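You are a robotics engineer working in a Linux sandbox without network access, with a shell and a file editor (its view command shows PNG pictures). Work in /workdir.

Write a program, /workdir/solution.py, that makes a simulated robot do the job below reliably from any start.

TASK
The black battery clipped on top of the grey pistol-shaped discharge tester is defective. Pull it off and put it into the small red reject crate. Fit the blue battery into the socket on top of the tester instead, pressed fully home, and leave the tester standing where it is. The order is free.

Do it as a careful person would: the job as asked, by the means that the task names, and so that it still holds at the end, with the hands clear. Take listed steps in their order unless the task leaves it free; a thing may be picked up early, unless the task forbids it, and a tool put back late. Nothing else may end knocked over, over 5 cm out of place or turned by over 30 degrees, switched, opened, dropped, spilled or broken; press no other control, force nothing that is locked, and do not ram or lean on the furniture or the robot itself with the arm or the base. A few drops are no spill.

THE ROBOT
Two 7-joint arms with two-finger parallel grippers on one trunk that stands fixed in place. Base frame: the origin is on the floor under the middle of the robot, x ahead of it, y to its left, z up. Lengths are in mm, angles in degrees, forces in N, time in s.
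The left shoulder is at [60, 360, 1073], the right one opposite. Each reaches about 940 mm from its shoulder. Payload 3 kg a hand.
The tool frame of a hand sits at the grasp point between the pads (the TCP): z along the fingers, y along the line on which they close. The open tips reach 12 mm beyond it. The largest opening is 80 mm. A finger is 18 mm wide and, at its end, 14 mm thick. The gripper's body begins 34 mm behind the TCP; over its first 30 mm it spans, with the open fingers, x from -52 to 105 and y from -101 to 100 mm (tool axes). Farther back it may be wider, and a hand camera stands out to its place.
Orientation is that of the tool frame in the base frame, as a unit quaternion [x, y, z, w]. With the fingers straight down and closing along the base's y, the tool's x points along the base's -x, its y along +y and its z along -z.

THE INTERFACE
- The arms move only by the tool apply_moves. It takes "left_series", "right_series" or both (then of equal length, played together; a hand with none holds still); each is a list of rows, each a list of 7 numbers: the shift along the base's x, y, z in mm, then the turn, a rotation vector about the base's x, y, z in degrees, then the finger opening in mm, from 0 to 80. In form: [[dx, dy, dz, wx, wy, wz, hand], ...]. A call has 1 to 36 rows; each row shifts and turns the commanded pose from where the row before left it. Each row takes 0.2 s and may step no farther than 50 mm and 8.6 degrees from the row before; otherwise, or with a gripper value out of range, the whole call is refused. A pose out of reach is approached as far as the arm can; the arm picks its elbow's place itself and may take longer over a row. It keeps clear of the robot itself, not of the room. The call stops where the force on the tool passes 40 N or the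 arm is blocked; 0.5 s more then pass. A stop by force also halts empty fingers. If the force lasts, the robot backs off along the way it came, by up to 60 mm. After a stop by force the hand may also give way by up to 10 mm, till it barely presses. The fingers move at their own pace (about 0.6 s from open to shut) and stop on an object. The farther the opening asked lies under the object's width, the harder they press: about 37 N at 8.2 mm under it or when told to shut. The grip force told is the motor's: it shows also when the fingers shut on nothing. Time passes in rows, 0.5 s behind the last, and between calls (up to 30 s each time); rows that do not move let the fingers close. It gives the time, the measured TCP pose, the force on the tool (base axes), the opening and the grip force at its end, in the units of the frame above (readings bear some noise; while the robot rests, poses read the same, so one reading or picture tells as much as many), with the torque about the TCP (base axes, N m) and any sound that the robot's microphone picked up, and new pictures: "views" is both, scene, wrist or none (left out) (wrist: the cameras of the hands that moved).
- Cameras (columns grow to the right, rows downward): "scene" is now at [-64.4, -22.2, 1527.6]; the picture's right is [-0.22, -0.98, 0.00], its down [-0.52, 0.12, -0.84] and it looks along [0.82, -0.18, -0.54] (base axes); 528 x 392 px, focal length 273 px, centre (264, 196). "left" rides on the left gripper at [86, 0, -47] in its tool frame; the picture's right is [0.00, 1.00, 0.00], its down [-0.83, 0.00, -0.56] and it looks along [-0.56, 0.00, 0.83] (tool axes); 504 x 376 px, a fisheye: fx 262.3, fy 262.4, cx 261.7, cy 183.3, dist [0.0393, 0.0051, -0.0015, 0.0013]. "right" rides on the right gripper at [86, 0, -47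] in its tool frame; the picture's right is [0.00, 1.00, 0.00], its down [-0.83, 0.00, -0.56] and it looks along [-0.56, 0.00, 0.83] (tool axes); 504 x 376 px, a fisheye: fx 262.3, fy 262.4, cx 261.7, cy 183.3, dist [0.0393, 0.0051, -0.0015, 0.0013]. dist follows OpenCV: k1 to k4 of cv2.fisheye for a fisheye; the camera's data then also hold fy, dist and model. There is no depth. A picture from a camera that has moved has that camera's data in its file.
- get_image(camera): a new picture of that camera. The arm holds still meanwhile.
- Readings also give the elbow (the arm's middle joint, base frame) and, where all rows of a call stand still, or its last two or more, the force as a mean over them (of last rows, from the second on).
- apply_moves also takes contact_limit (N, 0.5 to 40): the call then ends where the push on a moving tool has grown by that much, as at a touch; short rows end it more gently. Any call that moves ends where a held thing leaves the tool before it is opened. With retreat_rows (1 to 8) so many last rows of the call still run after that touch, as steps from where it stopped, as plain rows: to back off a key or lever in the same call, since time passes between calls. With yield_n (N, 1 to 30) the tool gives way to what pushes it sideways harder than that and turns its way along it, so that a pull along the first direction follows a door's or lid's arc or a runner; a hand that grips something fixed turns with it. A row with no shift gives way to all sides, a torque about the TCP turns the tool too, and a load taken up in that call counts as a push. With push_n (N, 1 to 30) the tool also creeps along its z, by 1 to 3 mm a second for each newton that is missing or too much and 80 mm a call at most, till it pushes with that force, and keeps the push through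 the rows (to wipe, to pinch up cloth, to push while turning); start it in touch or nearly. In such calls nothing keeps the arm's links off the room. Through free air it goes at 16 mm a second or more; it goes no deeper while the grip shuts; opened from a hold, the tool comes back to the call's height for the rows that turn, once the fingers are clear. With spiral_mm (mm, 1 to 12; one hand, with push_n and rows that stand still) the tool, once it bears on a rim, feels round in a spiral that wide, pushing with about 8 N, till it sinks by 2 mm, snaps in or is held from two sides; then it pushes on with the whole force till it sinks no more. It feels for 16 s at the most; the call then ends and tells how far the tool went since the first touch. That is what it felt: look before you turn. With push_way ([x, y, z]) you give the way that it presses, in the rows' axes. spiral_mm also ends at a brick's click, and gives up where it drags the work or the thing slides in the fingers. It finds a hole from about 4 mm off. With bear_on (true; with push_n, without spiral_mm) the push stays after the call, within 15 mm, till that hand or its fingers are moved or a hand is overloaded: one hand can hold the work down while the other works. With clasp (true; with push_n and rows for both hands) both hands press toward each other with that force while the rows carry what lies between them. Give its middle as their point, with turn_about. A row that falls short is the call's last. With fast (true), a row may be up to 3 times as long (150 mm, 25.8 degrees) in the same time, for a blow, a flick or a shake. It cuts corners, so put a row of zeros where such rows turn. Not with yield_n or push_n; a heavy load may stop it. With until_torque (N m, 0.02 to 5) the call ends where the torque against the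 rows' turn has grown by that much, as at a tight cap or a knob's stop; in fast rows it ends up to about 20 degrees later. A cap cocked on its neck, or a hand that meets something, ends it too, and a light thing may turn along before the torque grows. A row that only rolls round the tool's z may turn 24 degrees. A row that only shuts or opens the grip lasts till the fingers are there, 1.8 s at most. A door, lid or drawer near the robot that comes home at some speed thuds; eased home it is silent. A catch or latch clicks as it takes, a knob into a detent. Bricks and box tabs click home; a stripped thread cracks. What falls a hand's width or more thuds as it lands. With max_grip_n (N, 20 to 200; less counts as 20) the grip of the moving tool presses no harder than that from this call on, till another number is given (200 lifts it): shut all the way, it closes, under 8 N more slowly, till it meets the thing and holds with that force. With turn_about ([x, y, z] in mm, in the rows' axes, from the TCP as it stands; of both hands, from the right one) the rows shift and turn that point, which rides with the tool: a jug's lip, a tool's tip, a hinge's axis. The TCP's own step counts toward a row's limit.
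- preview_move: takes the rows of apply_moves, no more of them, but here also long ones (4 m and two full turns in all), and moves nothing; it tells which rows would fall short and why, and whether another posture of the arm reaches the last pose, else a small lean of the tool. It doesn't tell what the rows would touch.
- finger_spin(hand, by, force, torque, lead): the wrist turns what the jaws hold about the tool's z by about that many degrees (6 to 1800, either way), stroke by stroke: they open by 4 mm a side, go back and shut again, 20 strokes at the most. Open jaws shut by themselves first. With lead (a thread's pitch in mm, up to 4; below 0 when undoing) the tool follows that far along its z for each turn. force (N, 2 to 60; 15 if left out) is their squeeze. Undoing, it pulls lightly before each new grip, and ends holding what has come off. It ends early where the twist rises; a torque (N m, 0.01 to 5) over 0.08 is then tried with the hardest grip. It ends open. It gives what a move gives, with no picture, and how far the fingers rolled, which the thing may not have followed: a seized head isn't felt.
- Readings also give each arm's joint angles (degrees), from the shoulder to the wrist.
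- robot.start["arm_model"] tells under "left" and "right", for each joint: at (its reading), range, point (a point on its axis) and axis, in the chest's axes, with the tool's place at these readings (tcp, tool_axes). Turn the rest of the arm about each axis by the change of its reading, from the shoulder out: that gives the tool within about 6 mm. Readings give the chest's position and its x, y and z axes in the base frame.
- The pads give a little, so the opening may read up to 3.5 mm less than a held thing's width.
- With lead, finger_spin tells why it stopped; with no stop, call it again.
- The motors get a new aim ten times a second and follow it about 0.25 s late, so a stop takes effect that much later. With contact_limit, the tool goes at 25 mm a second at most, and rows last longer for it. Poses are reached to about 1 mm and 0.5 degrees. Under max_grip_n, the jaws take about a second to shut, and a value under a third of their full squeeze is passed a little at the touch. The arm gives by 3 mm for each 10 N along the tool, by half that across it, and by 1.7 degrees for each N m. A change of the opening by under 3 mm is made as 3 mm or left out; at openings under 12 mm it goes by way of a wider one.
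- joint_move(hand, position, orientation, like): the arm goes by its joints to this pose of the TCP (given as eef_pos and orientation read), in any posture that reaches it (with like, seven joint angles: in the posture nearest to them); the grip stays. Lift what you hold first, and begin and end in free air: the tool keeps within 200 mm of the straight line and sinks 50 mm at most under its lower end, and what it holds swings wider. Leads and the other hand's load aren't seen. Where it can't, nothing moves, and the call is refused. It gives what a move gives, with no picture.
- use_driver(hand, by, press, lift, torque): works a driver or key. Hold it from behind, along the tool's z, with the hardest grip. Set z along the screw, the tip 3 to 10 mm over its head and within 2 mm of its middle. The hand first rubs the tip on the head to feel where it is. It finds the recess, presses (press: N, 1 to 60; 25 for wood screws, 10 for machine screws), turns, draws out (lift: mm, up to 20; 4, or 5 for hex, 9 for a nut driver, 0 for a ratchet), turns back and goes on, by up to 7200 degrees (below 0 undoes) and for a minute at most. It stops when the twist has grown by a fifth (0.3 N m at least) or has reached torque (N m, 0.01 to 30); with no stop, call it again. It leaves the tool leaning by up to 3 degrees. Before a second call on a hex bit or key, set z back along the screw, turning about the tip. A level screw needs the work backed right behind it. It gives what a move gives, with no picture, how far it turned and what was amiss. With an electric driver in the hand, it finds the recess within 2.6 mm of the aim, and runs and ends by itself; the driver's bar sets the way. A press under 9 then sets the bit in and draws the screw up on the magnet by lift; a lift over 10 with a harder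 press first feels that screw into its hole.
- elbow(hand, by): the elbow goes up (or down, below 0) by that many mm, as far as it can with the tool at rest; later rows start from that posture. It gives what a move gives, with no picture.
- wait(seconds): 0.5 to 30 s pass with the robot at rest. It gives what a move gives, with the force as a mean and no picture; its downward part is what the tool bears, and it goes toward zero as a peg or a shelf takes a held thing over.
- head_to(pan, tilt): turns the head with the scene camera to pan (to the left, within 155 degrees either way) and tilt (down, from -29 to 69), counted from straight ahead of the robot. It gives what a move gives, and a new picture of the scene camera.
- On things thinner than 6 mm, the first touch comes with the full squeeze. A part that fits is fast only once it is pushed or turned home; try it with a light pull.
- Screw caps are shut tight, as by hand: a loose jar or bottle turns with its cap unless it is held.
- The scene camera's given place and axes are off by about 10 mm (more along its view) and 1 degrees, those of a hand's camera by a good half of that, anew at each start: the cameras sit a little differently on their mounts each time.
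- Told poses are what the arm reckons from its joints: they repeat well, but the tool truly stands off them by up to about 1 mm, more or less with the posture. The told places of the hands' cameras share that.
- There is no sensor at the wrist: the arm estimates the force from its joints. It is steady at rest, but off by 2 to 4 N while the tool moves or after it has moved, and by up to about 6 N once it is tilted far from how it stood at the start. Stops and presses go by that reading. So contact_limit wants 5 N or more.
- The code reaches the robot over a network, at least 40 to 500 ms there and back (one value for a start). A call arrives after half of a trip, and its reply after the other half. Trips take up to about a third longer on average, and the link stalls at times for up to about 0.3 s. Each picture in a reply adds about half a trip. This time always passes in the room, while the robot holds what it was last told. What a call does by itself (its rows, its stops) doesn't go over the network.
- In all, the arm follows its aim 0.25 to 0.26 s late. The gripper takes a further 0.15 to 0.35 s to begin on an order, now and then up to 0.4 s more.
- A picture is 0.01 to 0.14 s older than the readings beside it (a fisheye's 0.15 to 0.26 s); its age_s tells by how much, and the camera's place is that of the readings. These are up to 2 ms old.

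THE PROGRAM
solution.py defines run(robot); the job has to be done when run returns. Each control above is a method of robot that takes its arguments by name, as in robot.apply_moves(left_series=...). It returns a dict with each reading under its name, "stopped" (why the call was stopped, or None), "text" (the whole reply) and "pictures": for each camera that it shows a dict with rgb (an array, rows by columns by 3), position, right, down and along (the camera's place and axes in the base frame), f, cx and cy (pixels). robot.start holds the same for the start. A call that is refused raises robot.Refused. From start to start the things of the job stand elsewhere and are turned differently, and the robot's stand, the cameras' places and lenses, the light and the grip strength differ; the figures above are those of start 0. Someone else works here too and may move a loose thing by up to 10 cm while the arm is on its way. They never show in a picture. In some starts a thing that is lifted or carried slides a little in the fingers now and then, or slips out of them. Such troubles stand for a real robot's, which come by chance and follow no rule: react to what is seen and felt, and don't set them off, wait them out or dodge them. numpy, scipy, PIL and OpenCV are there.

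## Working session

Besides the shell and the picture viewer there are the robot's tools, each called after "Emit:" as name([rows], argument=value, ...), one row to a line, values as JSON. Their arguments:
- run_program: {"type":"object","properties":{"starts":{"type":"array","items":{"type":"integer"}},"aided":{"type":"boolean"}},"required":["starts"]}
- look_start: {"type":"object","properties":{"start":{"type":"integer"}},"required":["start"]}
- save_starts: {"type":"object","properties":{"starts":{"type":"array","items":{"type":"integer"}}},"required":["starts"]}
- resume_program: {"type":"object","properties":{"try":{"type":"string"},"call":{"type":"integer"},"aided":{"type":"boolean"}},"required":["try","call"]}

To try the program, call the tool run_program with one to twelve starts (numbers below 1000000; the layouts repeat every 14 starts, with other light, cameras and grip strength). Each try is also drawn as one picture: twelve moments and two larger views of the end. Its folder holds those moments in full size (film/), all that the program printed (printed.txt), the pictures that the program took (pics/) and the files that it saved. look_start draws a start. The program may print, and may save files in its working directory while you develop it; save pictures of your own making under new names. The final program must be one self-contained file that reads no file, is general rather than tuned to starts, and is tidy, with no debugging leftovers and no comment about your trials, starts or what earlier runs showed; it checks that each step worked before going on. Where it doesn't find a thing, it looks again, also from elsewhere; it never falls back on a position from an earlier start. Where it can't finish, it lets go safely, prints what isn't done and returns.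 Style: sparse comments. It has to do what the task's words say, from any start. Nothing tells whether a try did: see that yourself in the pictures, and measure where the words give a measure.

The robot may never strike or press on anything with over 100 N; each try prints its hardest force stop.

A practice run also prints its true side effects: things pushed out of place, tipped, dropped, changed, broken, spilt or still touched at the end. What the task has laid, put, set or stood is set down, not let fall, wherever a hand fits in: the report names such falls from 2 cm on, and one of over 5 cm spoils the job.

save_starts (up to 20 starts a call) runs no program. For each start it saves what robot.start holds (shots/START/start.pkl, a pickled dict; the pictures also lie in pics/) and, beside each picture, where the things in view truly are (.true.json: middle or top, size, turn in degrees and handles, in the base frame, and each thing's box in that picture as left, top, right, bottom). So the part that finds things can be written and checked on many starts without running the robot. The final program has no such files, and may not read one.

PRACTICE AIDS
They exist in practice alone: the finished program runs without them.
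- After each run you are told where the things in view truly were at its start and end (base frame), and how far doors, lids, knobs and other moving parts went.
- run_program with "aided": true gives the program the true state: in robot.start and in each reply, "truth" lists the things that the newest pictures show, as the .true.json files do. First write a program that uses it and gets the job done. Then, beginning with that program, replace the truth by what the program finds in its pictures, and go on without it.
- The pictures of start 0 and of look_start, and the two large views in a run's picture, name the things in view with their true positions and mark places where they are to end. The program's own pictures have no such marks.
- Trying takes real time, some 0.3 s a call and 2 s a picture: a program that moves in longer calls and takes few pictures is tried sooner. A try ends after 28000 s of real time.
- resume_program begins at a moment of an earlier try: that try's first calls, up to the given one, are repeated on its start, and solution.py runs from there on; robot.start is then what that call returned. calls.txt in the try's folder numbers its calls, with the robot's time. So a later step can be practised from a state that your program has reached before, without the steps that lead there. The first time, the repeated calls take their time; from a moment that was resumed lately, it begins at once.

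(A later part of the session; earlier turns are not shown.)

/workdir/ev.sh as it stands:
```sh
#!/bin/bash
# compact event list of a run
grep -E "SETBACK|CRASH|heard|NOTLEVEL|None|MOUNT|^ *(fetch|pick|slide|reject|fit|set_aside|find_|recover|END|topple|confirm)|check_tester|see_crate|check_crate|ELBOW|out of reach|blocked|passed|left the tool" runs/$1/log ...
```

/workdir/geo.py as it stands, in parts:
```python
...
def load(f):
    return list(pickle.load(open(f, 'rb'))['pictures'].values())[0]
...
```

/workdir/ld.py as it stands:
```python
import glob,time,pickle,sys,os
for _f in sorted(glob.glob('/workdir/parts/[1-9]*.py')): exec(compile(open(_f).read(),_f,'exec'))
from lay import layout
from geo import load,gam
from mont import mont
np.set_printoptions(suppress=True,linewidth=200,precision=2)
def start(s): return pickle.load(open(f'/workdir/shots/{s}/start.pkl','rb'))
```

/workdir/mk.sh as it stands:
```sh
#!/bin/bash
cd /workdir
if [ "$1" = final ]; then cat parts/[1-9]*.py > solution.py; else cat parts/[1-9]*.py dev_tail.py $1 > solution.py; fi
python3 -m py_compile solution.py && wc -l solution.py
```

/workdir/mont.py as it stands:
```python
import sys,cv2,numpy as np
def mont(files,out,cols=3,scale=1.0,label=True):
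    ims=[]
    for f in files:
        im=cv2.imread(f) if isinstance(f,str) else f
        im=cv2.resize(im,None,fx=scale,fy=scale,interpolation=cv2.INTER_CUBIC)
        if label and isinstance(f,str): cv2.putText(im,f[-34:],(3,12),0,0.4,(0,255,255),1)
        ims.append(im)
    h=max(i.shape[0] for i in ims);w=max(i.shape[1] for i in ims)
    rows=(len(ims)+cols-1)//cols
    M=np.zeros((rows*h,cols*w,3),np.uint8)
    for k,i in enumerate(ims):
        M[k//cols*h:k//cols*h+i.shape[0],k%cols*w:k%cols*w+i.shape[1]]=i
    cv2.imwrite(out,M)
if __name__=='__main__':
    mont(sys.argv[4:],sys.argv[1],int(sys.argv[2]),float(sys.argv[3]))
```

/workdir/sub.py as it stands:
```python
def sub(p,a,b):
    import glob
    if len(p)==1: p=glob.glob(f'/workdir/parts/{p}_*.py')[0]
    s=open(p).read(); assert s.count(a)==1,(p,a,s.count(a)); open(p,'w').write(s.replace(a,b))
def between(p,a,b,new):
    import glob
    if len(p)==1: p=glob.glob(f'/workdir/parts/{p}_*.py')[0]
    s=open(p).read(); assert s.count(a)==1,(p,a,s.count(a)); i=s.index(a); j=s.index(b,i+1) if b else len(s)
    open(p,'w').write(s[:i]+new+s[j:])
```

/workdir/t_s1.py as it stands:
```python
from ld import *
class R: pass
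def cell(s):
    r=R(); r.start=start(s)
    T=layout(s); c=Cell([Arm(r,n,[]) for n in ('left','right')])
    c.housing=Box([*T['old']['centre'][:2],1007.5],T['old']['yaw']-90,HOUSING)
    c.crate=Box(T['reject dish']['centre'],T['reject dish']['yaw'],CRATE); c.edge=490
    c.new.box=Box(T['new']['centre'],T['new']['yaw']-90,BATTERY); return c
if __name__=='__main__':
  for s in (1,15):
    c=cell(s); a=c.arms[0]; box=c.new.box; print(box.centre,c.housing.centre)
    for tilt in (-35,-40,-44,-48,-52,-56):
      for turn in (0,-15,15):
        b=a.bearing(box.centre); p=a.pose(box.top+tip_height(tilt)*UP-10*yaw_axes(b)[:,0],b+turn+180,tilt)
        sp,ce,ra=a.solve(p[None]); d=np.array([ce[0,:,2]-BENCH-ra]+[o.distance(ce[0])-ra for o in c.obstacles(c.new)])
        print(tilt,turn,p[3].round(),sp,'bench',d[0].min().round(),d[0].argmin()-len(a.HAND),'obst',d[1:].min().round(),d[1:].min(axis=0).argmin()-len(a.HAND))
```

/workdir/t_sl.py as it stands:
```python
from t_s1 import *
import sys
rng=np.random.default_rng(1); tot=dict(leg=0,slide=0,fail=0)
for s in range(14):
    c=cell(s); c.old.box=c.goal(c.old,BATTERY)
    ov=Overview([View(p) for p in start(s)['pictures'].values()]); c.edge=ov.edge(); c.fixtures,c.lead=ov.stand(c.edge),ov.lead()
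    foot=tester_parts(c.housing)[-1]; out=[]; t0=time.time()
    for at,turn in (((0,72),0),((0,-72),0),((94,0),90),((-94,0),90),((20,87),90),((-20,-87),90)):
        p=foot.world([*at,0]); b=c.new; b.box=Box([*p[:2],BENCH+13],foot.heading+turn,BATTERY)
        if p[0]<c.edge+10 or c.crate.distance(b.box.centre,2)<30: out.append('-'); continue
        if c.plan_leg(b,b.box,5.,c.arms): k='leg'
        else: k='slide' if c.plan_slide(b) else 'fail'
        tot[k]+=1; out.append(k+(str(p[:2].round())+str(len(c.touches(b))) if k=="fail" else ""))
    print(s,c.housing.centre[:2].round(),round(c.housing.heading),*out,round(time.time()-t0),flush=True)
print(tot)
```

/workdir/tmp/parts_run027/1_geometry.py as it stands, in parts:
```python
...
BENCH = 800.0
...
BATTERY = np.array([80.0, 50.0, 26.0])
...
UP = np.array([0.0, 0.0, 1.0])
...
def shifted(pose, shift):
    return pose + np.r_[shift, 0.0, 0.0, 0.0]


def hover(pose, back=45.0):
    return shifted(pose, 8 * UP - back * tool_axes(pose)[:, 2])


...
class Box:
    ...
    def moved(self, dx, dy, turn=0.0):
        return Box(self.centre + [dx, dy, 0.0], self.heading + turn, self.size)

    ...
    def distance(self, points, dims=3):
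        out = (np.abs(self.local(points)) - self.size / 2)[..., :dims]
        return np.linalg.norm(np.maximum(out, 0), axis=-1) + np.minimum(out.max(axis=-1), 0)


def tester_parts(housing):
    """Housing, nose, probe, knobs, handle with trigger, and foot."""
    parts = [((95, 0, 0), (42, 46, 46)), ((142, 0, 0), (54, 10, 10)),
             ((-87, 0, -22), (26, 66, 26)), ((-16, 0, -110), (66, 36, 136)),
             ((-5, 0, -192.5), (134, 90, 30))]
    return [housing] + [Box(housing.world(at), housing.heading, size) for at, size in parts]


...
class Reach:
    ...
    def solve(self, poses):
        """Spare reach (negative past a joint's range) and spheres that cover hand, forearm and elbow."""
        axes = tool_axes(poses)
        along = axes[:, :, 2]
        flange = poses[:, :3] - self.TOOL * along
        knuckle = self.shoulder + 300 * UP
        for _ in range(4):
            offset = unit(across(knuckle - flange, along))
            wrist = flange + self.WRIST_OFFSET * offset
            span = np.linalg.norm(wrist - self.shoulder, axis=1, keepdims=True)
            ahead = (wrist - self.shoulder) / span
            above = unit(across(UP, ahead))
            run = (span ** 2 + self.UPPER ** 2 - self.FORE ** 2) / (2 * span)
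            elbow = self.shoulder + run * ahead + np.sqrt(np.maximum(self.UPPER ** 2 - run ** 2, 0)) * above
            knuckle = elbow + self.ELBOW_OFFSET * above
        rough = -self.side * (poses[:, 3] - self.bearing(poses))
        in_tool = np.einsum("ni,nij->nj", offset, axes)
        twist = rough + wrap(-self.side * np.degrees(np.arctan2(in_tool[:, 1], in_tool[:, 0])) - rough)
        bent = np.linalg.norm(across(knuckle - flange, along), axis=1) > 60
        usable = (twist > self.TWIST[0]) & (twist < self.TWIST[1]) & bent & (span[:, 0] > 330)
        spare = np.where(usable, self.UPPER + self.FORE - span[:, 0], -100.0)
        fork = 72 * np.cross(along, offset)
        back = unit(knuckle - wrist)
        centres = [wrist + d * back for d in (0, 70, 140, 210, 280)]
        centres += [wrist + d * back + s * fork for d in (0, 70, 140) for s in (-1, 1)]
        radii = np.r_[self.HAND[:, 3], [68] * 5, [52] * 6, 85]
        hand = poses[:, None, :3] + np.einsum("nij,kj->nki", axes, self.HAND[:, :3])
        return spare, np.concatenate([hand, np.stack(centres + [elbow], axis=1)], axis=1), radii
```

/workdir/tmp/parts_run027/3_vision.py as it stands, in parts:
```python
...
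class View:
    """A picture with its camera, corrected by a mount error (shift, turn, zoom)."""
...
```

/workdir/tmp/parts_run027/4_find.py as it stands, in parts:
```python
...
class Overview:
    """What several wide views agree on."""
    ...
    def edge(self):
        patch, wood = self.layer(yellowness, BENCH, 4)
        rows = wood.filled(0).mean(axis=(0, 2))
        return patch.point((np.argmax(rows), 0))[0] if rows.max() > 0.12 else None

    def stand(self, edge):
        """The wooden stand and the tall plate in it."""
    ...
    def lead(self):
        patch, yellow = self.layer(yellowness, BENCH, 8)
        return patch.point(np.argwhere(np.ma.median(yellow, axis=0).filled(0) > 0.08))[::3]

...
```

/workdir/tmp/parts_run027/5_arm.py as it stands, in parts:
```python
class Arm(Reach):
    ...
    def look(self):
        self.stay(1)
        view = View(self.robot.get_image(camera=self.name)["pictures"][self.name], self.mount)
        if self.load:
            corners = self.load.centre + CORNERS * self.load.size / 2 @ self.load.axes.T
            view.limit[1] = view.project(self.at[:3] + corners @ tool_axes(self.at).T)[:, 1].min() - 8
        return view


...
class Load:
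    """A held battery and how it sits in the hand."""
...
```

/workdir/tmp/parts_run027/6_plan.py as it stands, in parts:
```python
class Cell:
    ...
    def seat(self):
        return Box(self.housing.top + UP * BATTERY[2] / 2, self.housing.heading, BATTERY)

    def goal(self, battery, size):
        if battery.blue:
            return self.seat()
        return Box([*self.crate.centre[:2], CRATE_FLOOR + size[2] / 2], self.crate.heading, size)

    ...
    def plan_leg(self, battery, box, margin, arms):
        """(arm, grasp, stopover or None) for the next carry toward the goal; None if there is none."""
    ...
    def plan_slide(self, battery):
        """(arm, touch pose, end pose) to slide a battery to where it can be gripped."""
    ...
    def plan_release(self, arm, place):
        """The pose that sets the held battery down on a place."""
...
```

Emit:
run_program(starts=[223,224,225,226,227,228,229,230], aided=true)

```text
start 223: the program ran to its end; ended at 362 s after 215 calls; force stops 0; side effects: none; picture: runs/028_start223/film.png
truly, at the start (base frame, mm): contact discharge gun middle [662.0, -111.0, 925.0], turned -141.0 degrees; battery pack middle [691.0, -147.0, 1063.0], turned -141.0 degrees; reject dish middle [677.0, 443.0, 815.0], turned 108.0 degrees; battery pack middle [506.0, 222.0, 813.0], turned -59.0 degrees; discharge gun voltage dial middle [734.0, -224.0, 986.0], turned to 0.0 degrees (shut 0.0, open 180.0)
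truly, at the end (base frame, mm): contact discharge gun middle [683.0, -129.0, 925.0], turned -151.0 degrees; battery pack middle [676.0, 445.0, 817.0], turned -162.0 degrees; reject dish middle [677.0, 443.0, 815.0], turned 108.0 degrees; battery pack middle [705.0, -169.0, 1063.0], turned -152.0 degrees
truly, parts that move: discharge gun voltage dial turns from 0 (shut) to 180 (open) degrees: 0 at the start, 0 to 0 on the way, 0 at the end; discharge gun power switch turns from 0 (shut) to 48 (open) degrees: -0 at the start, -0 to -0 on the way, -0 at the end; contact discharge gun trigger slides from 0 (shut) to 6 (open) mm: -0 at the start, -0 to -0 on the way, -0 at the end
drop black [ 736.  -56. 1108.]
Setback: the black battery slipped out of the fingers.
drop blue [ 701.   -2. 1099.]
Setback: the blue battery slipped out of the fingers.
END True True

start 224: the program ran to its end; ended at 302 s after 161 calls; force stops 0; side effects: none; picture: runs/028_start224/film.png
truly, at the start (base frame, mm): contact discharge gun middle [686.0, -192.0, 925.0], turned 86.0 degrees; battery pack middle [640.0, -188.0, 1063.0], turned 86.0 degrees; reject dish middle [856.0, 258.0, 815.0], turned 11.0 degrees; battery pack middle [867.0, 66.0, 813.0], turned 26.0 degrees; discharge gun power switch middle [550.0, -202.0, 981.0], turned to -0.0 degrees (shut 0.0, open 48.0); discharge gun voltage dial middle [555.0, -167.0, 986.0], turned to 0.0 degrees (shut 0.0, open 180.0)
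truly, at the end (base frame, mm): contact discharge gun middle [686.0, -191.0, 925.0], turned 86.0 degrees; battery pack middle [856.0, 258.0, 817.0], turned 101.0 degrees; reject dish middle [856.0, 258.0, 815.0], turned 11.0 degrees; battery pack middle [640.0, -188.0, 1063.0], turned 86.0 degrees; discharge gun power switch middle [550.0, -203.0, 981.0], turned to -0.0 degrees (shut 0.0, open 48.0); discharge gun voltage dial middle [554.0, -168.0, 986.0], turned to 0.0 degrees (shut 0.0, open 180.0)
truly, parts that move: discharge gun power switch turns from 0 (shut) to 48 (open) degrees: -0 at the start, -0 to -0 on the way, -0 at the end; discharge gun voltage dial turns from 0 (shut) to 180 (open) degrees: 0 at the start, 0 to 0 on the way, 0 at the end; contact discharge gun trigger slides from 0 (shut) to 6 (open) mm: -0 at the start, -0 to -0 on the way, -0 at the end
drop black [ 632. -154. 1108.]
Setback: the black battery slipped out of the fingers.
drop blue [ 656. -105. 1105.]
Setback: the blue battery slipped out of the fingers.
END True True

start 225: the program ran to its end; ended at 502 s after 275 calls; force stops 0; side effects: none; picture: runs/028_start225/film.png
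truly, at the start (base frame, mm): contact discharge gun middle [634.0, -212.0, 925.0], turned -104.0 degrees; battery pack middle [679.0, -223.0, 1063.0], turned -104.0 degrees; reject dish middle [587.0, 162.0, 815.0], turned 41.0 degrees; battery pack middle [834.0, -121.0, 813.0], turned 142.0 degrees
truly, at the end (base frame, mm): contact discharge gun middle [635.0, -213.0, 925.0], turned -103.0 degrees; battery pack middle [588.0, 163.0, 817.0], turned 132.0 degrees; reject dish middle [587.0, 162.0, 815.0], turned 41.0 degrees; battery pack middle [680.0, -224.0, 1063.0], turned 76.0 degrees
truly, parts that move: contact discharge gun trigger slides from 0 (shut) to 6 (open) mm: -0 at the start, -0 to -0 on the way, -0 at the end; discharge gun voltage dial turns from 0 (shut) to 180 (open) degrees: 0 at the start, 0 to 0 on the way, 0 at the end; discharge gun power switch turns from 0 (shut) to 48 (open) degrees: -0 at the start, -0 to -0 on the way, -0 at the end
Setback: the black battery slipped out of the fingers.
drop black [ 680.  -82. 1068.]
Setback: the black battery slipped out of the fingers.
drop blue [ 703. -134. 1120.]
Setback: the blue battery slipped out of the fingers.
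END True True

start 226: the program ran to its end; ended at 319 s after 202 calls; force stops 0; side effects: none; picture: runs/028_start226/film.png
truly, at the start (base frame, mm): contact discharge gun middle [938.0, -263.0, 925.0], turned 64.0 degrees; battery pack middle [896.0, -243.0, 1063.0], turned 64.0 degrees; reject dish middle [591.0, 234.0, 815.0], turned 142.0 degrees; battery pack middle [827.0, -85.0, 813.0], turned 46.0 degrees; discharge gun power switch middle [807.0, -223.0, 981.0], turned to -0.0 degrees (shut 0.0, open 48.0); discharge gun voltage dial middle [824.0, -193.0, 986.0], turned to 0.0 degrees (shut 0.0, open 180.0)
truly, at the end (base frame, mm): contact discharge gun middle [937.0, -265.0, 925.0], turned 64.0 degrees; battery pack middle [592.0, 234.0, 817.0], turned 51.0 degrees; reject dish middle [592.0, 234.0, 815.0], turned 142.0 degrees; battery pack middle [895.0, -244.0, 1063.0], turned 64.0 degrees
truly, parts that move: discharge gun power switch turns from 0 (shut) to 48 (open) degrees: -0 at the start, -0 to -0 on the way, -0 at the end; discharge gun voltage dial turns from 0 (shut) to 180 (open) degrees: 0 at the start, 0 to 0 on the way, 0 at the end; contact discharge gun trigger slides from 0 (shut) to 6 (open) mm: -0 at the start, -0 to -0 on the way, -0 at the end
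drop black [ 845. -215. 1107.]
Setback: the black battery slipped out of the fingers.
Setback: the black battery slipped out of the fingers.
drop blue [ 866. -217. 1120.]
Setback: the blue battery slipped out of the fingers.
END True True

start 227: the program ran to its end; ended at 355 s after 215 calls; force stops 0; side effects: none; picture: runs/028_start227/film.png
truly, at the start (base frame, mm): contact discharge gun middle [849.0, -170.0, 925.0], turned 162.0 degrees; battery pack middle [835.0, -214.0, 1063.0], turned 162.0 degrees; reject dish middle [625.0, 306.0, 815.0], turned 56.0 degrees; battery pack middle [723.0, 144.0, 813.0], turned -13.0 degrees
truly, at the end (base frame, mm): contact discharge gun middle [849.0, -170.0, 925.0], turned 162.0 degrees; battery pack middle [628.0, 304.0, 817.0], turned -34.0 degrees; reject dish middle [626.0, 305.0, 815.0], turned 56.0 degrees; battery pack middle [835.0, -214.0, 1063.0], turned -18.0 degrees
truly, parts that move: discharge gun voltage dial turns from 0 (shut) to 180 (open) degrees: 0 at the start, 0 to 0 on the way, 0 at the end; discharge gun power switch turns from 0 (shut) to 48 (open) degrees: -0 at the start, -0 to -0 on the way, -0 at the end; contact discharge gun trigger slides from 0 (shut) to 6 (open) mm: -0 at the start, -0 to -0 on the way, -0 at the end
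drop black [ 798. -203. 1108.]
Setback: the black battery slipped out of the fingers.
Setback: the black battery is not where it should be.
drop blue [690.  -2. 887.]
Setback: the blue battery slipped out of the fingers.
END True True

start 228: the program ran to its end; ended at 358 s after 185 calls; force stops 0; side effects: none; picture: runs/028_start228/film.png
truly, at the start (base frame, mm): contact discharge gun middle [676.0, -307.0, 925.0], turned 50.0 degrees; battery pack middle [640.0, -277.0, 1063.0], turned 50.0 degrees; reject dish middle [630.0, 255.0, 815.0], turned 124.0 degrees; battery pack middle [684.0, -17.0, 813.0], turned -115.0 degrees; discharge gun power switch middle [558.0, -236.0, 981.0], turned to -0.0 degrees (shut 0.0, open 48.0); discharge gun voltage dial middle [582.0, -211.0, 986.0], turned to 0.0 degrees (shut 0.0, open 180.0)
truly, at the end (base frame, mm): contact discharge gun middle [676.0, -306.0, 925.0], turned 50.0 degrees; battery pack middle [629.0, 257.0, 829.0], turned 105.0 degrees; reject dish middle [630.0, 255.0, 815.0], turned 124.0 degrees; battery pack middle [640.0, -276.0, 1063.0], turned -130.0 degrees; discharge gun power switch middle [559.0, -235.0, 981.0], turned to -0.0 degrees (shut 0.0, open 48.0); discharge gun voltage dial middle [583.0, -210.0, 986.0], turned to 0.0 degrees (shut 0.0, open 180.0)
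truly, parts that move: discharge gun power switch turns from 0 (shut) to 48 (open) degrees: -0 at the start, -0 to -0 on the way, -0 at the end; discharge gun voltage dial turns from 0 (shut) to 180 (open) degrees: 0 at the start, 0 to 0 on the way, 0 at the end; contact discharge gun trigger slides from 0 (shut) to 6 (open) mm: -0 at the start, -0 to -0 on the way, -0 at the end
drop black [ 657. -229. 1107.]
Setback: the black battery slipped out of the fingers.
drop blue [ 763.  -89. 1008.]
Setback: the blue battery slipped out of the fingers.
END True True

start 229: the program ran to its end; ended at 313 s after 183 calls; force stops 0; side effects: none; picture: runs/028_start229/film.png
truly, at the start (base frame, mm): contact discharge gun middle [667.0, -172.0, 925.0], turned -157.0 degrees; battery pack middle [686.0, -215.0, 1063.0], turned -157.0 degrees; reject dish middle [544.0, 348.0, 815.0], turned 164.0 degrees; battery pack middle [842.0, 231.0, 813.0], turned 83.0 degrees; discharge gun voltage dial middle [708.0, -300.0, 986.0], turned to 0.0 degrees (shut 0.0, open 180.0)
truly, at the end (base frame, mm): contact discharge gun middle [668.0, -172.0, 925.0], turned -157.0 degrees; battery pack middle [548.0, 348.0, 817.0], turned 74.0 degrees; reject dish middle [544.0, 349.0, 815.0], turned 164.0 degrees; battery pack middle [687.0, -215.0, 1063.0], turned -157.0 degrees
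truly, parts that move: discharge gun voltage dial turns from 0 (shut) to 180 (open) degrees: 0 at the start, 0 to 0 on the way, 0 at the end; contact discharge gun trigger slides from 0 (shut) to 6 (open) mm: -0 at the start, -0 to -0 on the way, -0 at the end
drop black [ 750.  -89. 1107.]
Setback: the black battery slipped out of the fingers.
drop blue [ 727.  -37. 1091.]
Setback: the blue battery slipped out of the fingers.
END True True

start 230: the program ran to its end; ended at 357 s after 205 calls; force stops 0; side effects: none; picture: runs/028_start230/film.png
truly, at the start (base frame, mm): contact discharge gun middle [787.0, -157.0, 925.0], turned -109.0 degrees; battery pack middle [831.0, -172.0, 1063.0], turned -109.0 degrees; reject dish middle [699.0, 200.0, 815.0], turned -52.0 degrees; battery pack middle [649.0, 58.0, 813.0], turned -145.0 degrees
truly, at the end (base frame, mm): contact discharge gun middle [789.0, -155.0, 925.0], turned -110.0 degrees; battery pack middle [704.0, 193.0, 817.0], turned 38.0 degrees; reject dish middle [699.0, 199.0, 815.0], turned -52.0 degrees; battery pack middle [833.0, -171.0, 1063.0], turned -109.0 degrees
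truly, parts that move: discharge gun voltage dial turns from 0 (shut) to 180 (open) degrees: 0 at the start, 0 to 0 on the way, 0 at the end; discharge gun power switch turns from 0 (shut) to 48 (open) degrees: -0 at the start, -0 to -0 on the way, -0 at the end; contact discharge gun trigger slides from 0 (shut) to 6 (open) mm: -0 at the start, -0 to -0 on the way, -0 at the end
drop black [ 778.  -79. 1102.]
Setback: the black battery slipped out of the fingers.
drop blue [687.  36. 945.]
Setback: the blue battery slipped out of the fingers.
END True True
```

```bash
cd /workdir && ./ev.sh 028_start223 150; python3 - <<'EOF'
import pickle,glob
last=None
for f in sorted(glob.glob('runs/028_start223/p*.pkl')):
    d=pickle.load(open(f,'rb')); t=d['truth'].get('contact discharge gun')
    if t and (t['centre'],t['yaw'])!=last: print(f[-8:],t['centre'],t['yaw'],d['stack']); last=(t['centre'],t['yaw'])
EOF
```

```text
find_tester
find_crate
 see_crate True Box([675.2 443.7 815. ] -72.1) ERR [-1.2 -1.5 0. ] -0.1 0.5s
find_battery blue
fetch black
 MOUNT [2.38, 2.77, -7.77, -0.35, -0.04, -0.09, -0.09]
 pick left black [ 691. -148. 1074. -51. 20. 0.] None
 #37 t57.0 l n2 [ 691.6 -146.8 1066.6]  g 49.9  heard: pop
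reject left
 #46 t68.7 l n1 [ 736.4 -55.9 1107.9]  g 55.8  heard: thud
SETBACK the black battery slipped out of the fingers ['reject']
recover
find_battery black
 see_battery black None NOTLEVEL up=False None 2.4s
 see_battery black None NOTLEVEL up=False None 2.1s
 see_battery black None NOTLEVEL up=False None 2.2s
 #63 ELBOW {'hand': 'left', 'by': 35.45779579855616} [ 10. -39.5 -12.3] E [ 6 -65 5] [378.5, 418.3, 1302.4] None
 see_battery black None NOTLEVEL up=False None 2.2s
fetch black
 #72 ELBOW {'hand': 'right', 'by': 10.657795798556208} [ 8.9 -39.4 -11.7] E [ 6 62 4] [379.6, -419.7, 1303.3] None
 slide left black [ 714. -41. 841. -122. 30. 0.] [ 671. 38. 841. -122. 30. 0.]
fetch black
 pick left black [680. 31. 824. -64. 20. 0.] None
reject left
 check_crate True Box([676.7 444.2 815. ] -71.9) ERR [-1.2 0.1 0. ] 0.1 0.0s
see_crate True Box([677.6 442.1 815. ] -72.0) ERR [1.1 0.3 0. ] 0.0 0.5s
fetch blue
 #117 ELBOW {'hand': 'left', 'by': 11.557795798556072} [ 3.9 -39.2 -9. ] E [ 6 -47 3] [378.9, 420.0, 1302.4] None
 MOUNT [0.15, -7.81, -4.5, -0.05, 0.13, 0.08, -0.0]
 pick right blue [506. 223. 822. 32. 0. 0.] None
fit right
 #143 t239.9 r n1 [ 701.4 -2.4 1099. ]  g 55.8  heard: thud
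SETBACK the blue battery slipped out of the fingers ['fit']
recover
find_battery blue
 see_battery blue None NOTLEVEL up=False None 1.6s
 see_battery blue None NOTLEVEL up=False None 1.6s
fetch blue
 slide left blue [684. 17. 840. 31. -20. 0.] [605. 60. 840. 31. -20. 0.]
fetch blue
 pick left blue [607. 58. 824. 2. 20. 0.] None
fit left
 #189 ELBOW {'hand': 'left', 'by': 21.77716530863836} [ 3. 34.7 19.9] E [-21 -53 5] [681.6, 93.9, 858.3] None
 check_tester False Box([ 691.1 -147.3 1007.5] 128.8) ERR [25.6 -3. 0. ] 10.8 0.0s
 #202 t343.8 l n6 [ 705.9 -170.3 1074.3]  g 49.9  push_n=30 heard: snap
confirm
recover
END True True True clock 361.8 calls 215
p004.pkl [662.0, -111.0, 925.0] -141.0 ['find_tester', 'glance']
p054.pkl [663.0, -110.0, 925.0] -141.0 ['find_battery', 'glance']
p101.pkl [683.0, -128.0, 925.0] -152.0 ['reject']
p209.pkl [683.0, -129.0, 925.0] -151.0 ['fit', 'let_go', 'examine']
```

```bash
cd /workdir && sed -n '/#54 /,/#101 /p' runs/028_start223/log.txt | grep -v -E "park|free" | sed -E 's/ +/ /g; s/J \[[^]]*\] E \[[^]]*\]//' | cut -c1-140; python3 last.py 028_start223:54 >/dev/null 2>&1; cat last.py; ls runs/028_start223/*.pkl | tr '\n' ' ' | sed 's/runs.028_start223.//g'
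```

```text
 #54 image left
 see_battery black None NOTLEVEL up=False None 2.4s
 glance [ 691. -147. 1110.] ()
 plan_path ([ 574. -96. 1214. -138. 3. 0.] [ 681. -117. 1206. -71. 30. 0.]) 0.7s
 #55 t86.9 l n9 [ 573.7 -96.5 1214.8] F [ 0.1 0.6 -0.9] g 80.0  
 #56 t89.7 l n11 [ 680.3 -117.3 1207.3] F [2.1 0.8 1.2] g 80.0  
 #57 t90.5 l n1 [ 680.3 -117.4 1206.8] F [2.4 0.7 0.8] g 80.0  
 #58 image left
 see_battery black None NOTLEVEL up=False None 2.1s
 glance [ 628. -161. 1110.] ( )
 plan_path ([ 623. -158. 1211. -31. 15. 0.]) 0.0s
 #59 t94.9 l n7 [ 622.3 -158.5 1210.5] F [ 1.6 2.3 -0.7] g 80.0  
 #60 t95.7 l n1 [ 621.9 -158.6 1211. ] F [1. 2.2 0.4] g 80.0  
 #61 image left
 see_battery black None NOTLEVEL up=False None 2.2s
 glance [ 713. -238. 1110.] ( )
 plan_path ([ 380. 420. 1303. 0. 0. 0.]) 0.0s
 #62 t102.6 l n19 [ 378.4 419.3 1302.2] F [0.3 3.2 2.1] g 80.0  
 #63 ELBOW {'hand': 'left', 'by': 35.45779579855616} [ 10. -39.5 -12.3] E [ 6 -65 5] [378.5, 418.3, 1302.4] None
 plan_path ([ 697. -224. 1209. 140. 0. 0.]) 0.0s
 #64 t108.8 r n20 [ 695.3 -222.5 1208.6] F [-2.1 -0.2 1.9] g 80.0  
 #65 t109.7 r n1 [ 696.9 -225. 1209.5] F [-1.2 -0.3 2.3] g 80.0  
 #66 t110.5 r n1 [ 697.1 -224.8 1208.7] F [-1.2 -0.5 2.4] g 80.0  
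 #67 image right
 see_battery black None NOTLEVEL up=False None 2.2s
 glance [736. -56. 860.] ( )
 plan_path ([ 823. -88. 1066. 160. -18. 0.]) 0.0s
 #68 t114.9 r n7 [ 823.5 -89.1 1065.8] F [-1.1 0.2 0.8] g 80.0  
 #69 t115.8 r n1 [ 823.4 -88.5 1065.2] F [-1.2 0.5 0. ] g 80.0  
 #70 image right
 see_battery black Box([712. -42.6 813. ] 116.9) ERR [5.7 6. 0. ] 0.9 tilt 0 0.3s
fetch black
 examine left black [ 712. -43. 841. -122. 30. 0.]
 plan_path ([ 380. -420. 1303. 0. 0. 0.]) 0.0s
 #71 t122.6 r n24 [ 379.2 -420.1 1303.4] F [-2.1 -0.9 1.9] g 80.0  
 #72 ELBOW {'hand': 'right', 'by': 10.657795798556208} [ 8.9 -39.4 -11.7] E [ 6 62 4] [379.6, -419.7, 1303.3] None
 plan_path ([ 729. -16. 922. -122. 30. 0.]) 0.0s
 #73 t128.6 l n20 [726.6 -17.6 922.4] F [2.1 4. 0.2] g 80.0  
 #74 t129.5 l n1 [728.9 -15.6 923.1] F [ 1.3 3.4 -1.1] g 80.0  
 #75 t130.3 l n1 [728.9 -15.7 922.9] F [ 1.3 3. -1.4] g 80.0  
 #76 image left
 see_battery black Box([720.4 -45.5 813. ] 115.9) ERR [-0.7 -0.1 0. ] -0.1 tilt 0 0.2s
 slide left black [ 714. -41. 841. -122. 30. 0.] [ 671. 38. 841. -122. 30. 0.]
 #77 t133.1 l n1 [728.9 -15.7 923. ] F [ 1.3 3.1 -1.3] g 9.8  
 plan_path ([ 725. -22. 888. -122. 30. 0.]) 0.0s
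 #78 t134.1 l n2 [725.6 -22.4 888.2] F [2.6 3. 0.4] g 9.8  
 #79 t136.5 l n9 [713.9 -41. 849.2] F [1.5 1.3 0.3] g 9.8  contact_limit=10 
 #80 t139.4 l n19 [714.3 -40.8 841. ] F [2.5 3.7 2.2] g 9.8  contact_limit=7 stopped in row 11 (left hand): the force on the tool changed by
 #81 t143.0 l n15 [671.9 37.9 841. ] F [ 4.2 -0.2 10.5] g 9.4  push_n=8 
 #82 t144.8 l n6 [670.4 39.2 841. ] F [1.8 4.8 9.7] g 9.8  push_n=3 
 #83 t146.6 l n6 [681.6 58. 886.8] F [4.7 1.9 0.2] g 9.8  
 #84 t148.2 l n1 [681.7 58.3 887. ] F [4.4 1.7 0.2] g 80.0  
fetch black
 examine left black [678. 34. 824. -64. 20. 0.]
 plan_path ([676. 48. 926. -84. 20. 0.]) 0.0s
 #85 t150.4 l n6 [675.6 46.9 926.1] F [ 2.4 2. -1. ] g 80.0  
 #86 t151.2 l n1 [676. 47.2 925.4] F [ 2.4 2.3 -0.2] g 80.0  
 #87 image left
 see_battery black Box([679.8 31.5 813. ] 116.0) ERR [-0.4 0.4 0. ] 0.0 tilt 0 0.3s
 pick left black [680. 31. 824. -64. 20. 0.] None
 plan_path ([672. 48. 884. -64. 20. 0.]) 0.0s
 #88 t153.1 l n3 [670.8 47.8 883.3] F [ 1.7 2.7 -0.2] g 80.0  
 #89 t153.9 l n1 [670.9 47.9 883.4] F [ 1.7 2.8 -0.3] g 80.0  
 #90 image left
 see_battery black Box([679.5 32.2 813. ] 116.2) ERR [0.4 0.4 0. ] 0.2 tilt 0 0.3s
 #91 t155.5 l n1 [670.9 47.9 883.3] F [ 1.7 2.8 -0.6] g 67.9  
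 #92 t158.7 l n13 [680. 32.2 825.5] F [ 0.1 3. -0.6] g 67.9  contact_limit=10 the left forearm leant on something, up to 18 N
 #93 t159.5 l n1 [679.9 32.2 825.5] F [ 0.3 2.9 -0.6] g 67.9  the left forearm leant on something, up to 10 N
 #94 t160.4 l n1 [679.9 32. 824.2] F [0.9 2.2 0. ] g 67.9  the left forearm leant on something, up to 12 N
 #95 t162.1 l n1 [678.6 32. 823.6] F [1.1 2.3 2.7] g 49.9  the left forearm leant on something, up to 21 N
 #96 t163.3 l n3 [678.4 31.9 828.5] F [-0.8 3.1 -1.1] g 49.9  
reject left
 #97 t164.7 l n4 [675.1 37.7 855.8] F [ 0.2 2.4 -0.7] g 49.9  
 #98 t165.5 l n1 [676.7 38.7 858.6] F [ 1.3 2.6 -1. ] g 49.9  
 plan_path ([671. 458. 900. -72. 20. 0.]) 0.6s
 #99 t170.4 l n17 [669.6 458.8 900.7] F [-0.1 2.7 -2.8] g 49.9  
 #100 t171.2 l n1 [669.8 458.4 900.9] F [ 0.1 3.3 -3.4] g 49.9  
 #101 image left
import sys,glob,pickle,cv2
from mont import mont
ims=[]
for a in sys.argv[1:]:
    r,*ks=a.split(':'); fs=sorted(glob.glob(f'runs/*{r}/p[0-9]*.pkl'))
    for k in ks or ['-1']:
        f=fs[int(k)] if k[0]=='-' else [x for x in fs if x.endswith(f'p{int(k):03d}.pkl')][0]
        im=pickle.load(open(f,'rb'))['pic']['rgb'][...,::-1].copy(); cv2.putText(im,f[5:-4],(3,12),0,0.45,(0,255,255),1); ims.append(im)
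mont(ims,'tmp/m.png',min(3,len(ims)))
p004.pkl p008.pkl p011.pkl p015.pkl p018.pkl p022.pkl p025.pkl p029.pkl p054.pkl p058.pkl p061.pkl p067.pkl p070.pkl p076.pkl p087.pkl p090.pkl p101.pkl p115.pkl p120.pkl p123.pkl p126.pkl p129.pkl p132.pkl p150.pkl p153.pkl p157.pkl p163.pkl p175.pkl p180.pkl p193.pkl p196.pkl p209.pkl p212.pkl p214.pkl p215.pkl 
```

```bash
cd /workdir && grep -l "leant" runs/*/log.txt; grep -h -E "#(7[3-9]|8[0-9]|9[0-7]) t" runs/028_start223/log.txt | sed -E 's/ +/ /g; s/F \[[^]]*\]//' | cut -c1-110; cat > t_lean.py <<'EOF'
from t_s1 import *
c=cell(13); a=c.arms[0]; p=np.array([680,31,824,-64,20,0.])
sp,ce,ra=a.solve(p[None]); n=len(a.HAND)
for k,part in enumerate(tester_parts(c.housing)):
    d=part.distance(ce[0])-ra; print(k,part.centre,d.min().round(),d.argmin()-n)
print(ce[0,n:].round())
EOF
python3 t_lean.py; sed -n 90,96p runs/028_start223/calls.txt | cut -c1-200
```

```text
runs/028_start223/log.txt
 #73 t128.6 l n20 [726.6 -17.6 922.4]  g 80.0 J [25 55 -5] E [3 7 1] 
 #74 t129.5 l n1 [728.9 -15.6 923.1]  g 80.0 J [25 55 -5] E [3 7 1] 
 #75 t130.3 l n1 [728.9 -15.7 922.9]  g 80.0 J [25 55 -5] E [3 7 1] 
 #77 t133.1 l n1 [728.9 -15.7 923. ]  g 9.8 J [25 55 -5] E [3 7 1] 
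 #78 t134.1 l n2 [725.6 -22.4 888.2]  g 9.8 J [25 58 -4] E [2 5 2] 
 #79 t136.5 l n9 [713.9 -41. 849.2]  g 9.8 J [28 60 -5] E [3 8 1] contact_limit=10 
 #80 t139.4 l n19 [714.3 -40.8 841. ]  g 9.8 J [28 61 -5] E [4 8 1] contact_limit=7 stopped in row 11 (left ha
 #81 t143.0 l n15 [671.9 37.9 841. ]  g 9.4 J [25 45 -4] E [ 4 11 1] push_n=8 
 #82 t144.8 l n6 [670.4 39.2 841. ]  g 9.8 J [25 45 -4] E [ 4 11 1] push_n=3 
 #83 t146.6 l n6 [681.6 58. 886.8]  g 9.8 J [23 41 -5] E [ 4 11 1] 
 #84 t148.2 l n1 [681.7 58.3 887. ]  g 80.0 J [23 41 -5] E [ 4 11 1] 
 #85 t150.4 l n6 [675.6 46.9 926.1]  g 80.0 J [ 36 31 -13] E [10 26 3] 
 #86 t151.2 l n1 [676. 47.2 925.4]  g 80.0 J [ 35 31 -13] E [11 26 2] 
 #88 t153.1 l n3 [670.8 47.8 883.3]  g 80.0 J [ 41 33 -16] E [17 36 5] 
 #89 t153.9 l n1 [670.9 47.9 883.4]  g 80.0 J [ 41 33 -16] E [17 36 5] 
 #91 t155.5 l n1 [670.9 47.9 883.3]  g 67.9 J [ 41 33 -16] E [17 36 5] 
 #92 t158.7 l n13 [680. 32.2 825.5]  g 67.9 J [ 39 42 -12] E [16 32 4] contact_limit=10 the left forearm leant
 #93 t159.5 l n1 [679.9 32.2 825.5]  g 67.9 J [ 39 42 -12] E [16 32 5] the left forearm leant on something, up
 #94 t160.4 l n1 [679.9 32. 824.2]  g 67.9 J [ 39 42 -12] E [17 33 5] the left forearm leant on something, up 
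 #95 t162.1 l n1 [678.6 32. 823.6]  g 49.9 J [ 39 42 -12] E [17 34 4] the left forearm leant on something, up 
 #96 t163.3 l n3 [678.4 31.9 828.5]  g 49.9 J [ 40 41 -13] E [18 35 4] 
 #97 t164.7 l n4 [675.1 37.7 855.8]  g 49.9 J [ 40 37 -14] E [17 35 3] 
0 [ 691.  -147.  1007.5] 77.0 -3
1 [ 631.21  -73.17 1007.5 ] 56.0 5
2 [ 601.64  -36.65 1007.5 ] 4.0 5
3 [ 745.75 -214.61  985.5 ] 215.0 -10
4 [ 701.07 -159.43  897.5 ] 111.0 -13
5 [ 694.15 -150.89  815.  ] 75.0 -13
[[ 562.   99. 1003.]
 [ 522.  120. 1056.]
 [ 482.  141. 1110.]
 [ 442.  162. 1163.]
 [ 401.  183. 1216.]
 [ 555.   31. 1024.]
 [ 570.  168.  982.]
 [ 515.   52. 1078.]
 [ 530.  189. 1035.]
 [ 474.   73. 1131.]
 [ 489.  210. 1089.]
 [ 298.  236. 1259.]]
90 154.0 s get_image
91 155.5 s apply_moves
92 158.7 s apply_moves
93 159.5 s apply_moves
94 160.4 s apply_moves
95 162.1 s apply_moves
96 163.3 s apply_moves
```

```bash
cd /workdir && cat > t_arm.py <<'EOF'
from t_s1 import *
import sys
def f(p): return str(p[:5].round().astype(int)).replace('  ',' ').replace('  ',' ')
def armclear(c,a,p,b):
    sp,ce,ra=a.solve(p[None]); n=len(a.HAND)
    t=min((o.distance(ce[0,n:])-ra[n:]).min() for o in tester_parts(c.housing))
    fx=min((o.distance(ce[0,n:])-ra[n:]).min() for o in c.fixtures+[c.crate])
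    return f'(t{t:.0f} f{fx:.0f} b{(ce[0,n:,2]-BENCH-ra[n:]).min():.0f})'
for s in range(14):
    c=cell(s); c.old.box=c.seat()
    ov=Overview([View(p) for p in start(s)['pictures'].values()]); c.edge=ov.edge(); c.fixtures,c.lead=ov.stand(c.edge),ov.lead()
    t0=time.time(); out=[]
    for b in (c.old,c.new):
        for k in range(4):
            try: leg=c.plan_leg(b,b.box,5.,c.arms)
            except Setback as e: out.append(str(e)); break
            if leg is None:
                sl=c.plan_slide(b)
                if sl is None: out.append('FAIL'); break
                out.append(f'slide {sl[0].name[0]} {f(sl[1])}'+armclear(c,sl[0],sl[1],b)+f(sl[2])+armclear(c,sl[0],sl[2],b)); b.box=b.box.moved(*(sl[2]-sl[1])[:2]); continue
            a,p,stop=leg
            a.load=Load(b,p); a.gap=50; a.aim=hover(shifted(p,7*UP),20); g=stop or c.goal(b,BATTERY); b.box=None
            q=c.plan_release(a,g); a.load=None; b.box=g
            out.append(f"{b.name} {a.name[0]} {p[3]:.0f}/{p[4]:.0f}{armclear(c,a,p,b)} {q[3]:.0f}/{q[4]:.0f}{armclear(c,a,q,b)}"+(' stop' if stop else ''))
            if not stop: break
    print(s,' | '.join(out))
EOF
./mk.sh; python3 t_arm.py
```

```text
1600 solution.py
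0 black l -4/20(t139 f327 b376) 11/20(t303 f116 b128) | slide l [867 66 841 -20 30](t160 f114 b108)[782 97 841 -20 30](t185 f161 b108) | blue l -64/20(t191 f146 b131) -4/20(t139 f327 b376)
1 black r -14/0(t161 f160 b411) 41/0(t128 f136 b165) | slide l [ 821 -113 841 -212 -46](t62 f78 b53)[ 711 -44 841 -212 -30](t117 f83 b108) | blue l -128/20(t94 f141 b153) -14/26(t133 f326 b323)
2 black r -26/25(t131 f146 b321) -38/25(t393 f130 b142) | blue r 136/-30(t56 f183 b115) 154/-30(t125 f149 b344)
3 black r 72/25(t145 f51 b371) 56/25(t304 f120 b112) | blue r 77/25(t154 f179 b115) 72/25(t142 f59 b370)
4 black l -40/30(t123 f311 b338) -56/30(t377 f127 b133) | blue r -25/10(t20 f216 b153) -40/10(t153 f139 b400)
5 black l -67/30(t123 f246 b346) -16/30(t319 f133 b145) | blue l -7/25(t198 f102 b107) -67/25(t130 f237 b323)
6 black r -19/20(t137 f198 b378) -45/20(t8 f151 b141) stop | black l -45/10(t60 f126 b145) -52/10(t237 f126 b153) | blue r 125/-20(t88 f189 b153) 161/-20(t137 f198 b378)
7 black l -14/10(t149 f393 b394) -14/10(t144 f126 b149) | blue l -85/10(t8 f299 b150) -14/10(t149 f393 b394)
8 black r 5/20(t136 f94 b372) 0/20(t38 f249 b129) stop | black l 0/0(t136 f250 b161) 30/0(t459 f136 b165) | blue r 13/20(t181 f293 b129) 5/20(t136 f94 b372)
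9 black l -38/20(t136 f336 b371) -4/20(t320 f117 b126) | blue l -68/25(t99 f148 b116) -38/25(t136 f358 b357)
10 black l -53/35(t124 f345 b312) -45/32(t382 f134 b141) | blue l -110/25(t176 f123 b153) -53/34(t129 f349 b310)
11 black r 38/30(t129 f165 b317) 19/30(t202 f113 b100) | blue r 4/25(t196 f234 b118) 38/28(t133 f165 b304)
12 black r 70/25(t142 f109 b368) 76/25(t235 f117 b116) | blue r -29/20(t148 f167 b139) 70/20(t143 f118 b373)
13 black l -51/20(t136 f274 b372) -72/20(t370 f137 b156) | blue r 31/0(t93 f288 b161) -51/0(t165 f109 b411)
```

```bash
cd /workdir && ls runs/028_start223/film/ && python3 -c "
import cv2,glob
from mont import mont
fs=sorted(glob.glob('runs/028_start223/film/*'))
mont([cv2.imread(fs[k]) for k in (0,3,4,5,7,8)],'tmp/m.png',3)"
```

```text
00_0s.png
01_24s.png
02_42s.png
03_64s.png
04_95s.png
05_115s.png
06_145s.png
07_171s.png
08_216s.png
09_271s.png
10_320s.png
11_362s.png
```

View /workdir/tmp/m.png

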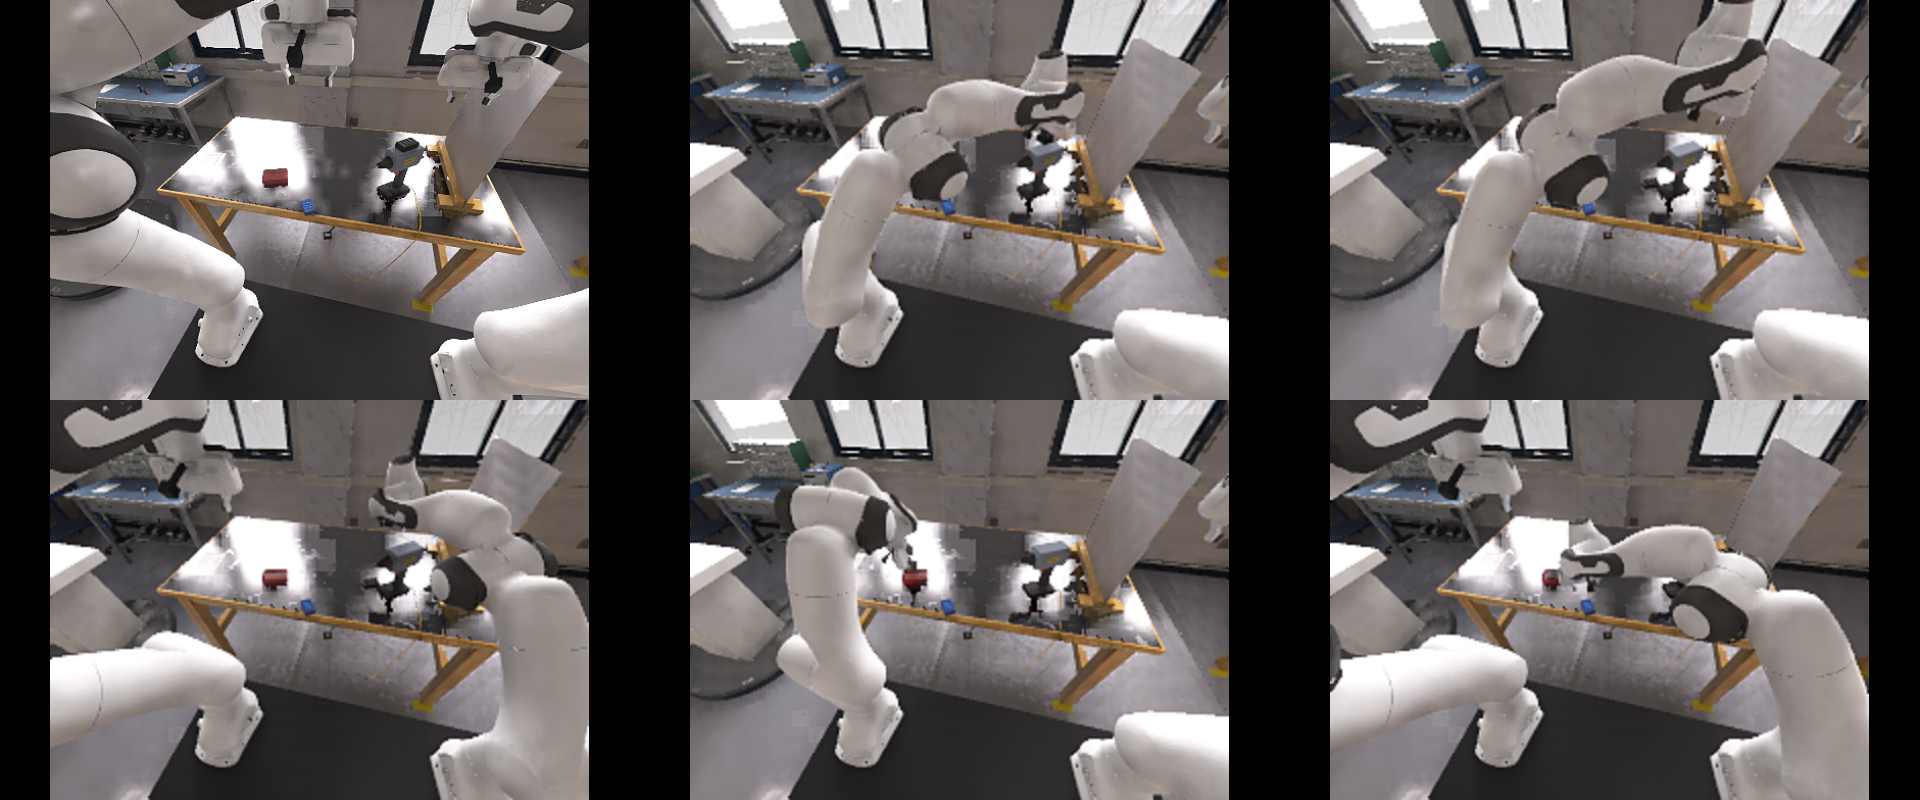

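```bash
cd /workdir && python3 - <<'EOF'
from sub import *
sub('1','''        fork = 72 * np.cross(along, offset)
''','''        outward = 72 * self.side * np.cross(along, offset)
''')
sub('1','''wrist + d * back + s * fork for d''','''wrist + d * back + s * outward for d''')
sub('1','''[68] * 5, [52] * 6, 85]''','''[75] * 5, [84, 52] * 3, 85]''')
EOF
./mk.sh; python3 t_arm.py; python3 t_sl.py | tail -1
```

```text
1600 solution.py
0 black l -4/20(t123 f295 b346) 11/20(t271 f106 b101) | slide l [867 66 841 -20 30](t128 f114 b92)[782 97 841 -20 30](t153 f161 b92) | blue l -64/20(t159 f146 b130) -4/20(t123 f295 b346)
1 black r -14/0(t148 f160 b395) 41/0(t128 f122 b149) | slide l [ 821 -113 841 -212 -46](t30 f71 b37)[ 711 -44 841 -212 -30](t85 f76 b92) | blue l -128/20(t62 f141 b153) -14/26(t116 f294 b323)
2 black r -26/25(t117 f146 b321) -38/25(t393 f103 b110) | blue r 136/-30(t56 f151 b83) 154/-30(t110 f149 b314)
3 black r 72/25(t138 f51 b371) 56/25(t304 f106 b101) | blue r 77/25(t154 f147 b115) 72/25(t135 f59 b370)
4 black l -40/30(t109 f279 b320) -56/30(t345 f120 b133) | blue r -25/10(t20 f184 b125) -40/10(t135 f139 b374)
5 black l -67/30(t116 f214 b343) -16/30(t300 f126 b145) | blue l -7/25(t166 f95 b89) -67/25(t123 f205 b323)
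6 black r -19/20(t123 f198 b346) -45/20(t8 f119 b109) stop | black l -45/10(t28 f121 b134) -52/10(t205 f119 b146) | blue r 125/-20(t88 f169 b121) 161/-20(t123 f198 b346)
7 black l -14/10(t135 f361 b376) -14/10(t112 f115 b136) | blue l -85/10(t8 f267 b143) -14/10(t135 f361 b376)
8 black r 5/20(t122 f94 b350) 0/20(t38 f249 b97) stop | black l 0/0(t104 f250 b145) 30/0(t427 f124 b149) | blue r 13/20(t181 f270 b97) 5/20(t122 f94 b350)
9 black l -38/20(t123 f304 b354) -4/20(t288 f106 b117) | blue l -68/25(t67 f148 b116) -38/25(t122 f326 b340)
10 black l -53/35(t117 f345 b312) -45/32(t350 f127 b141) | blue l -110/25(t144 f123 b153) -53/34(t122 f349 b310)
11 black r 38/30(t122 f165 b317) 19/30(t202 f106 b68) | blue r 4/25(t196 f230 b86) 38/28(t126 f165 b304)
12 black r 70/25(t135 f109 b368) 76/25(t235 f110 b112) | blue r -29/20(t148 f167 b107) 70/20(t136 f118 b373)
13 black l -51/20(t128 f242 b362) -72/20(t338 f130 b156) | blue r 31/0(t93 f281 b145) -51/0(t147 f109 b395)
{'leg': 14, 'slide': 38, 'fail': 32}
```

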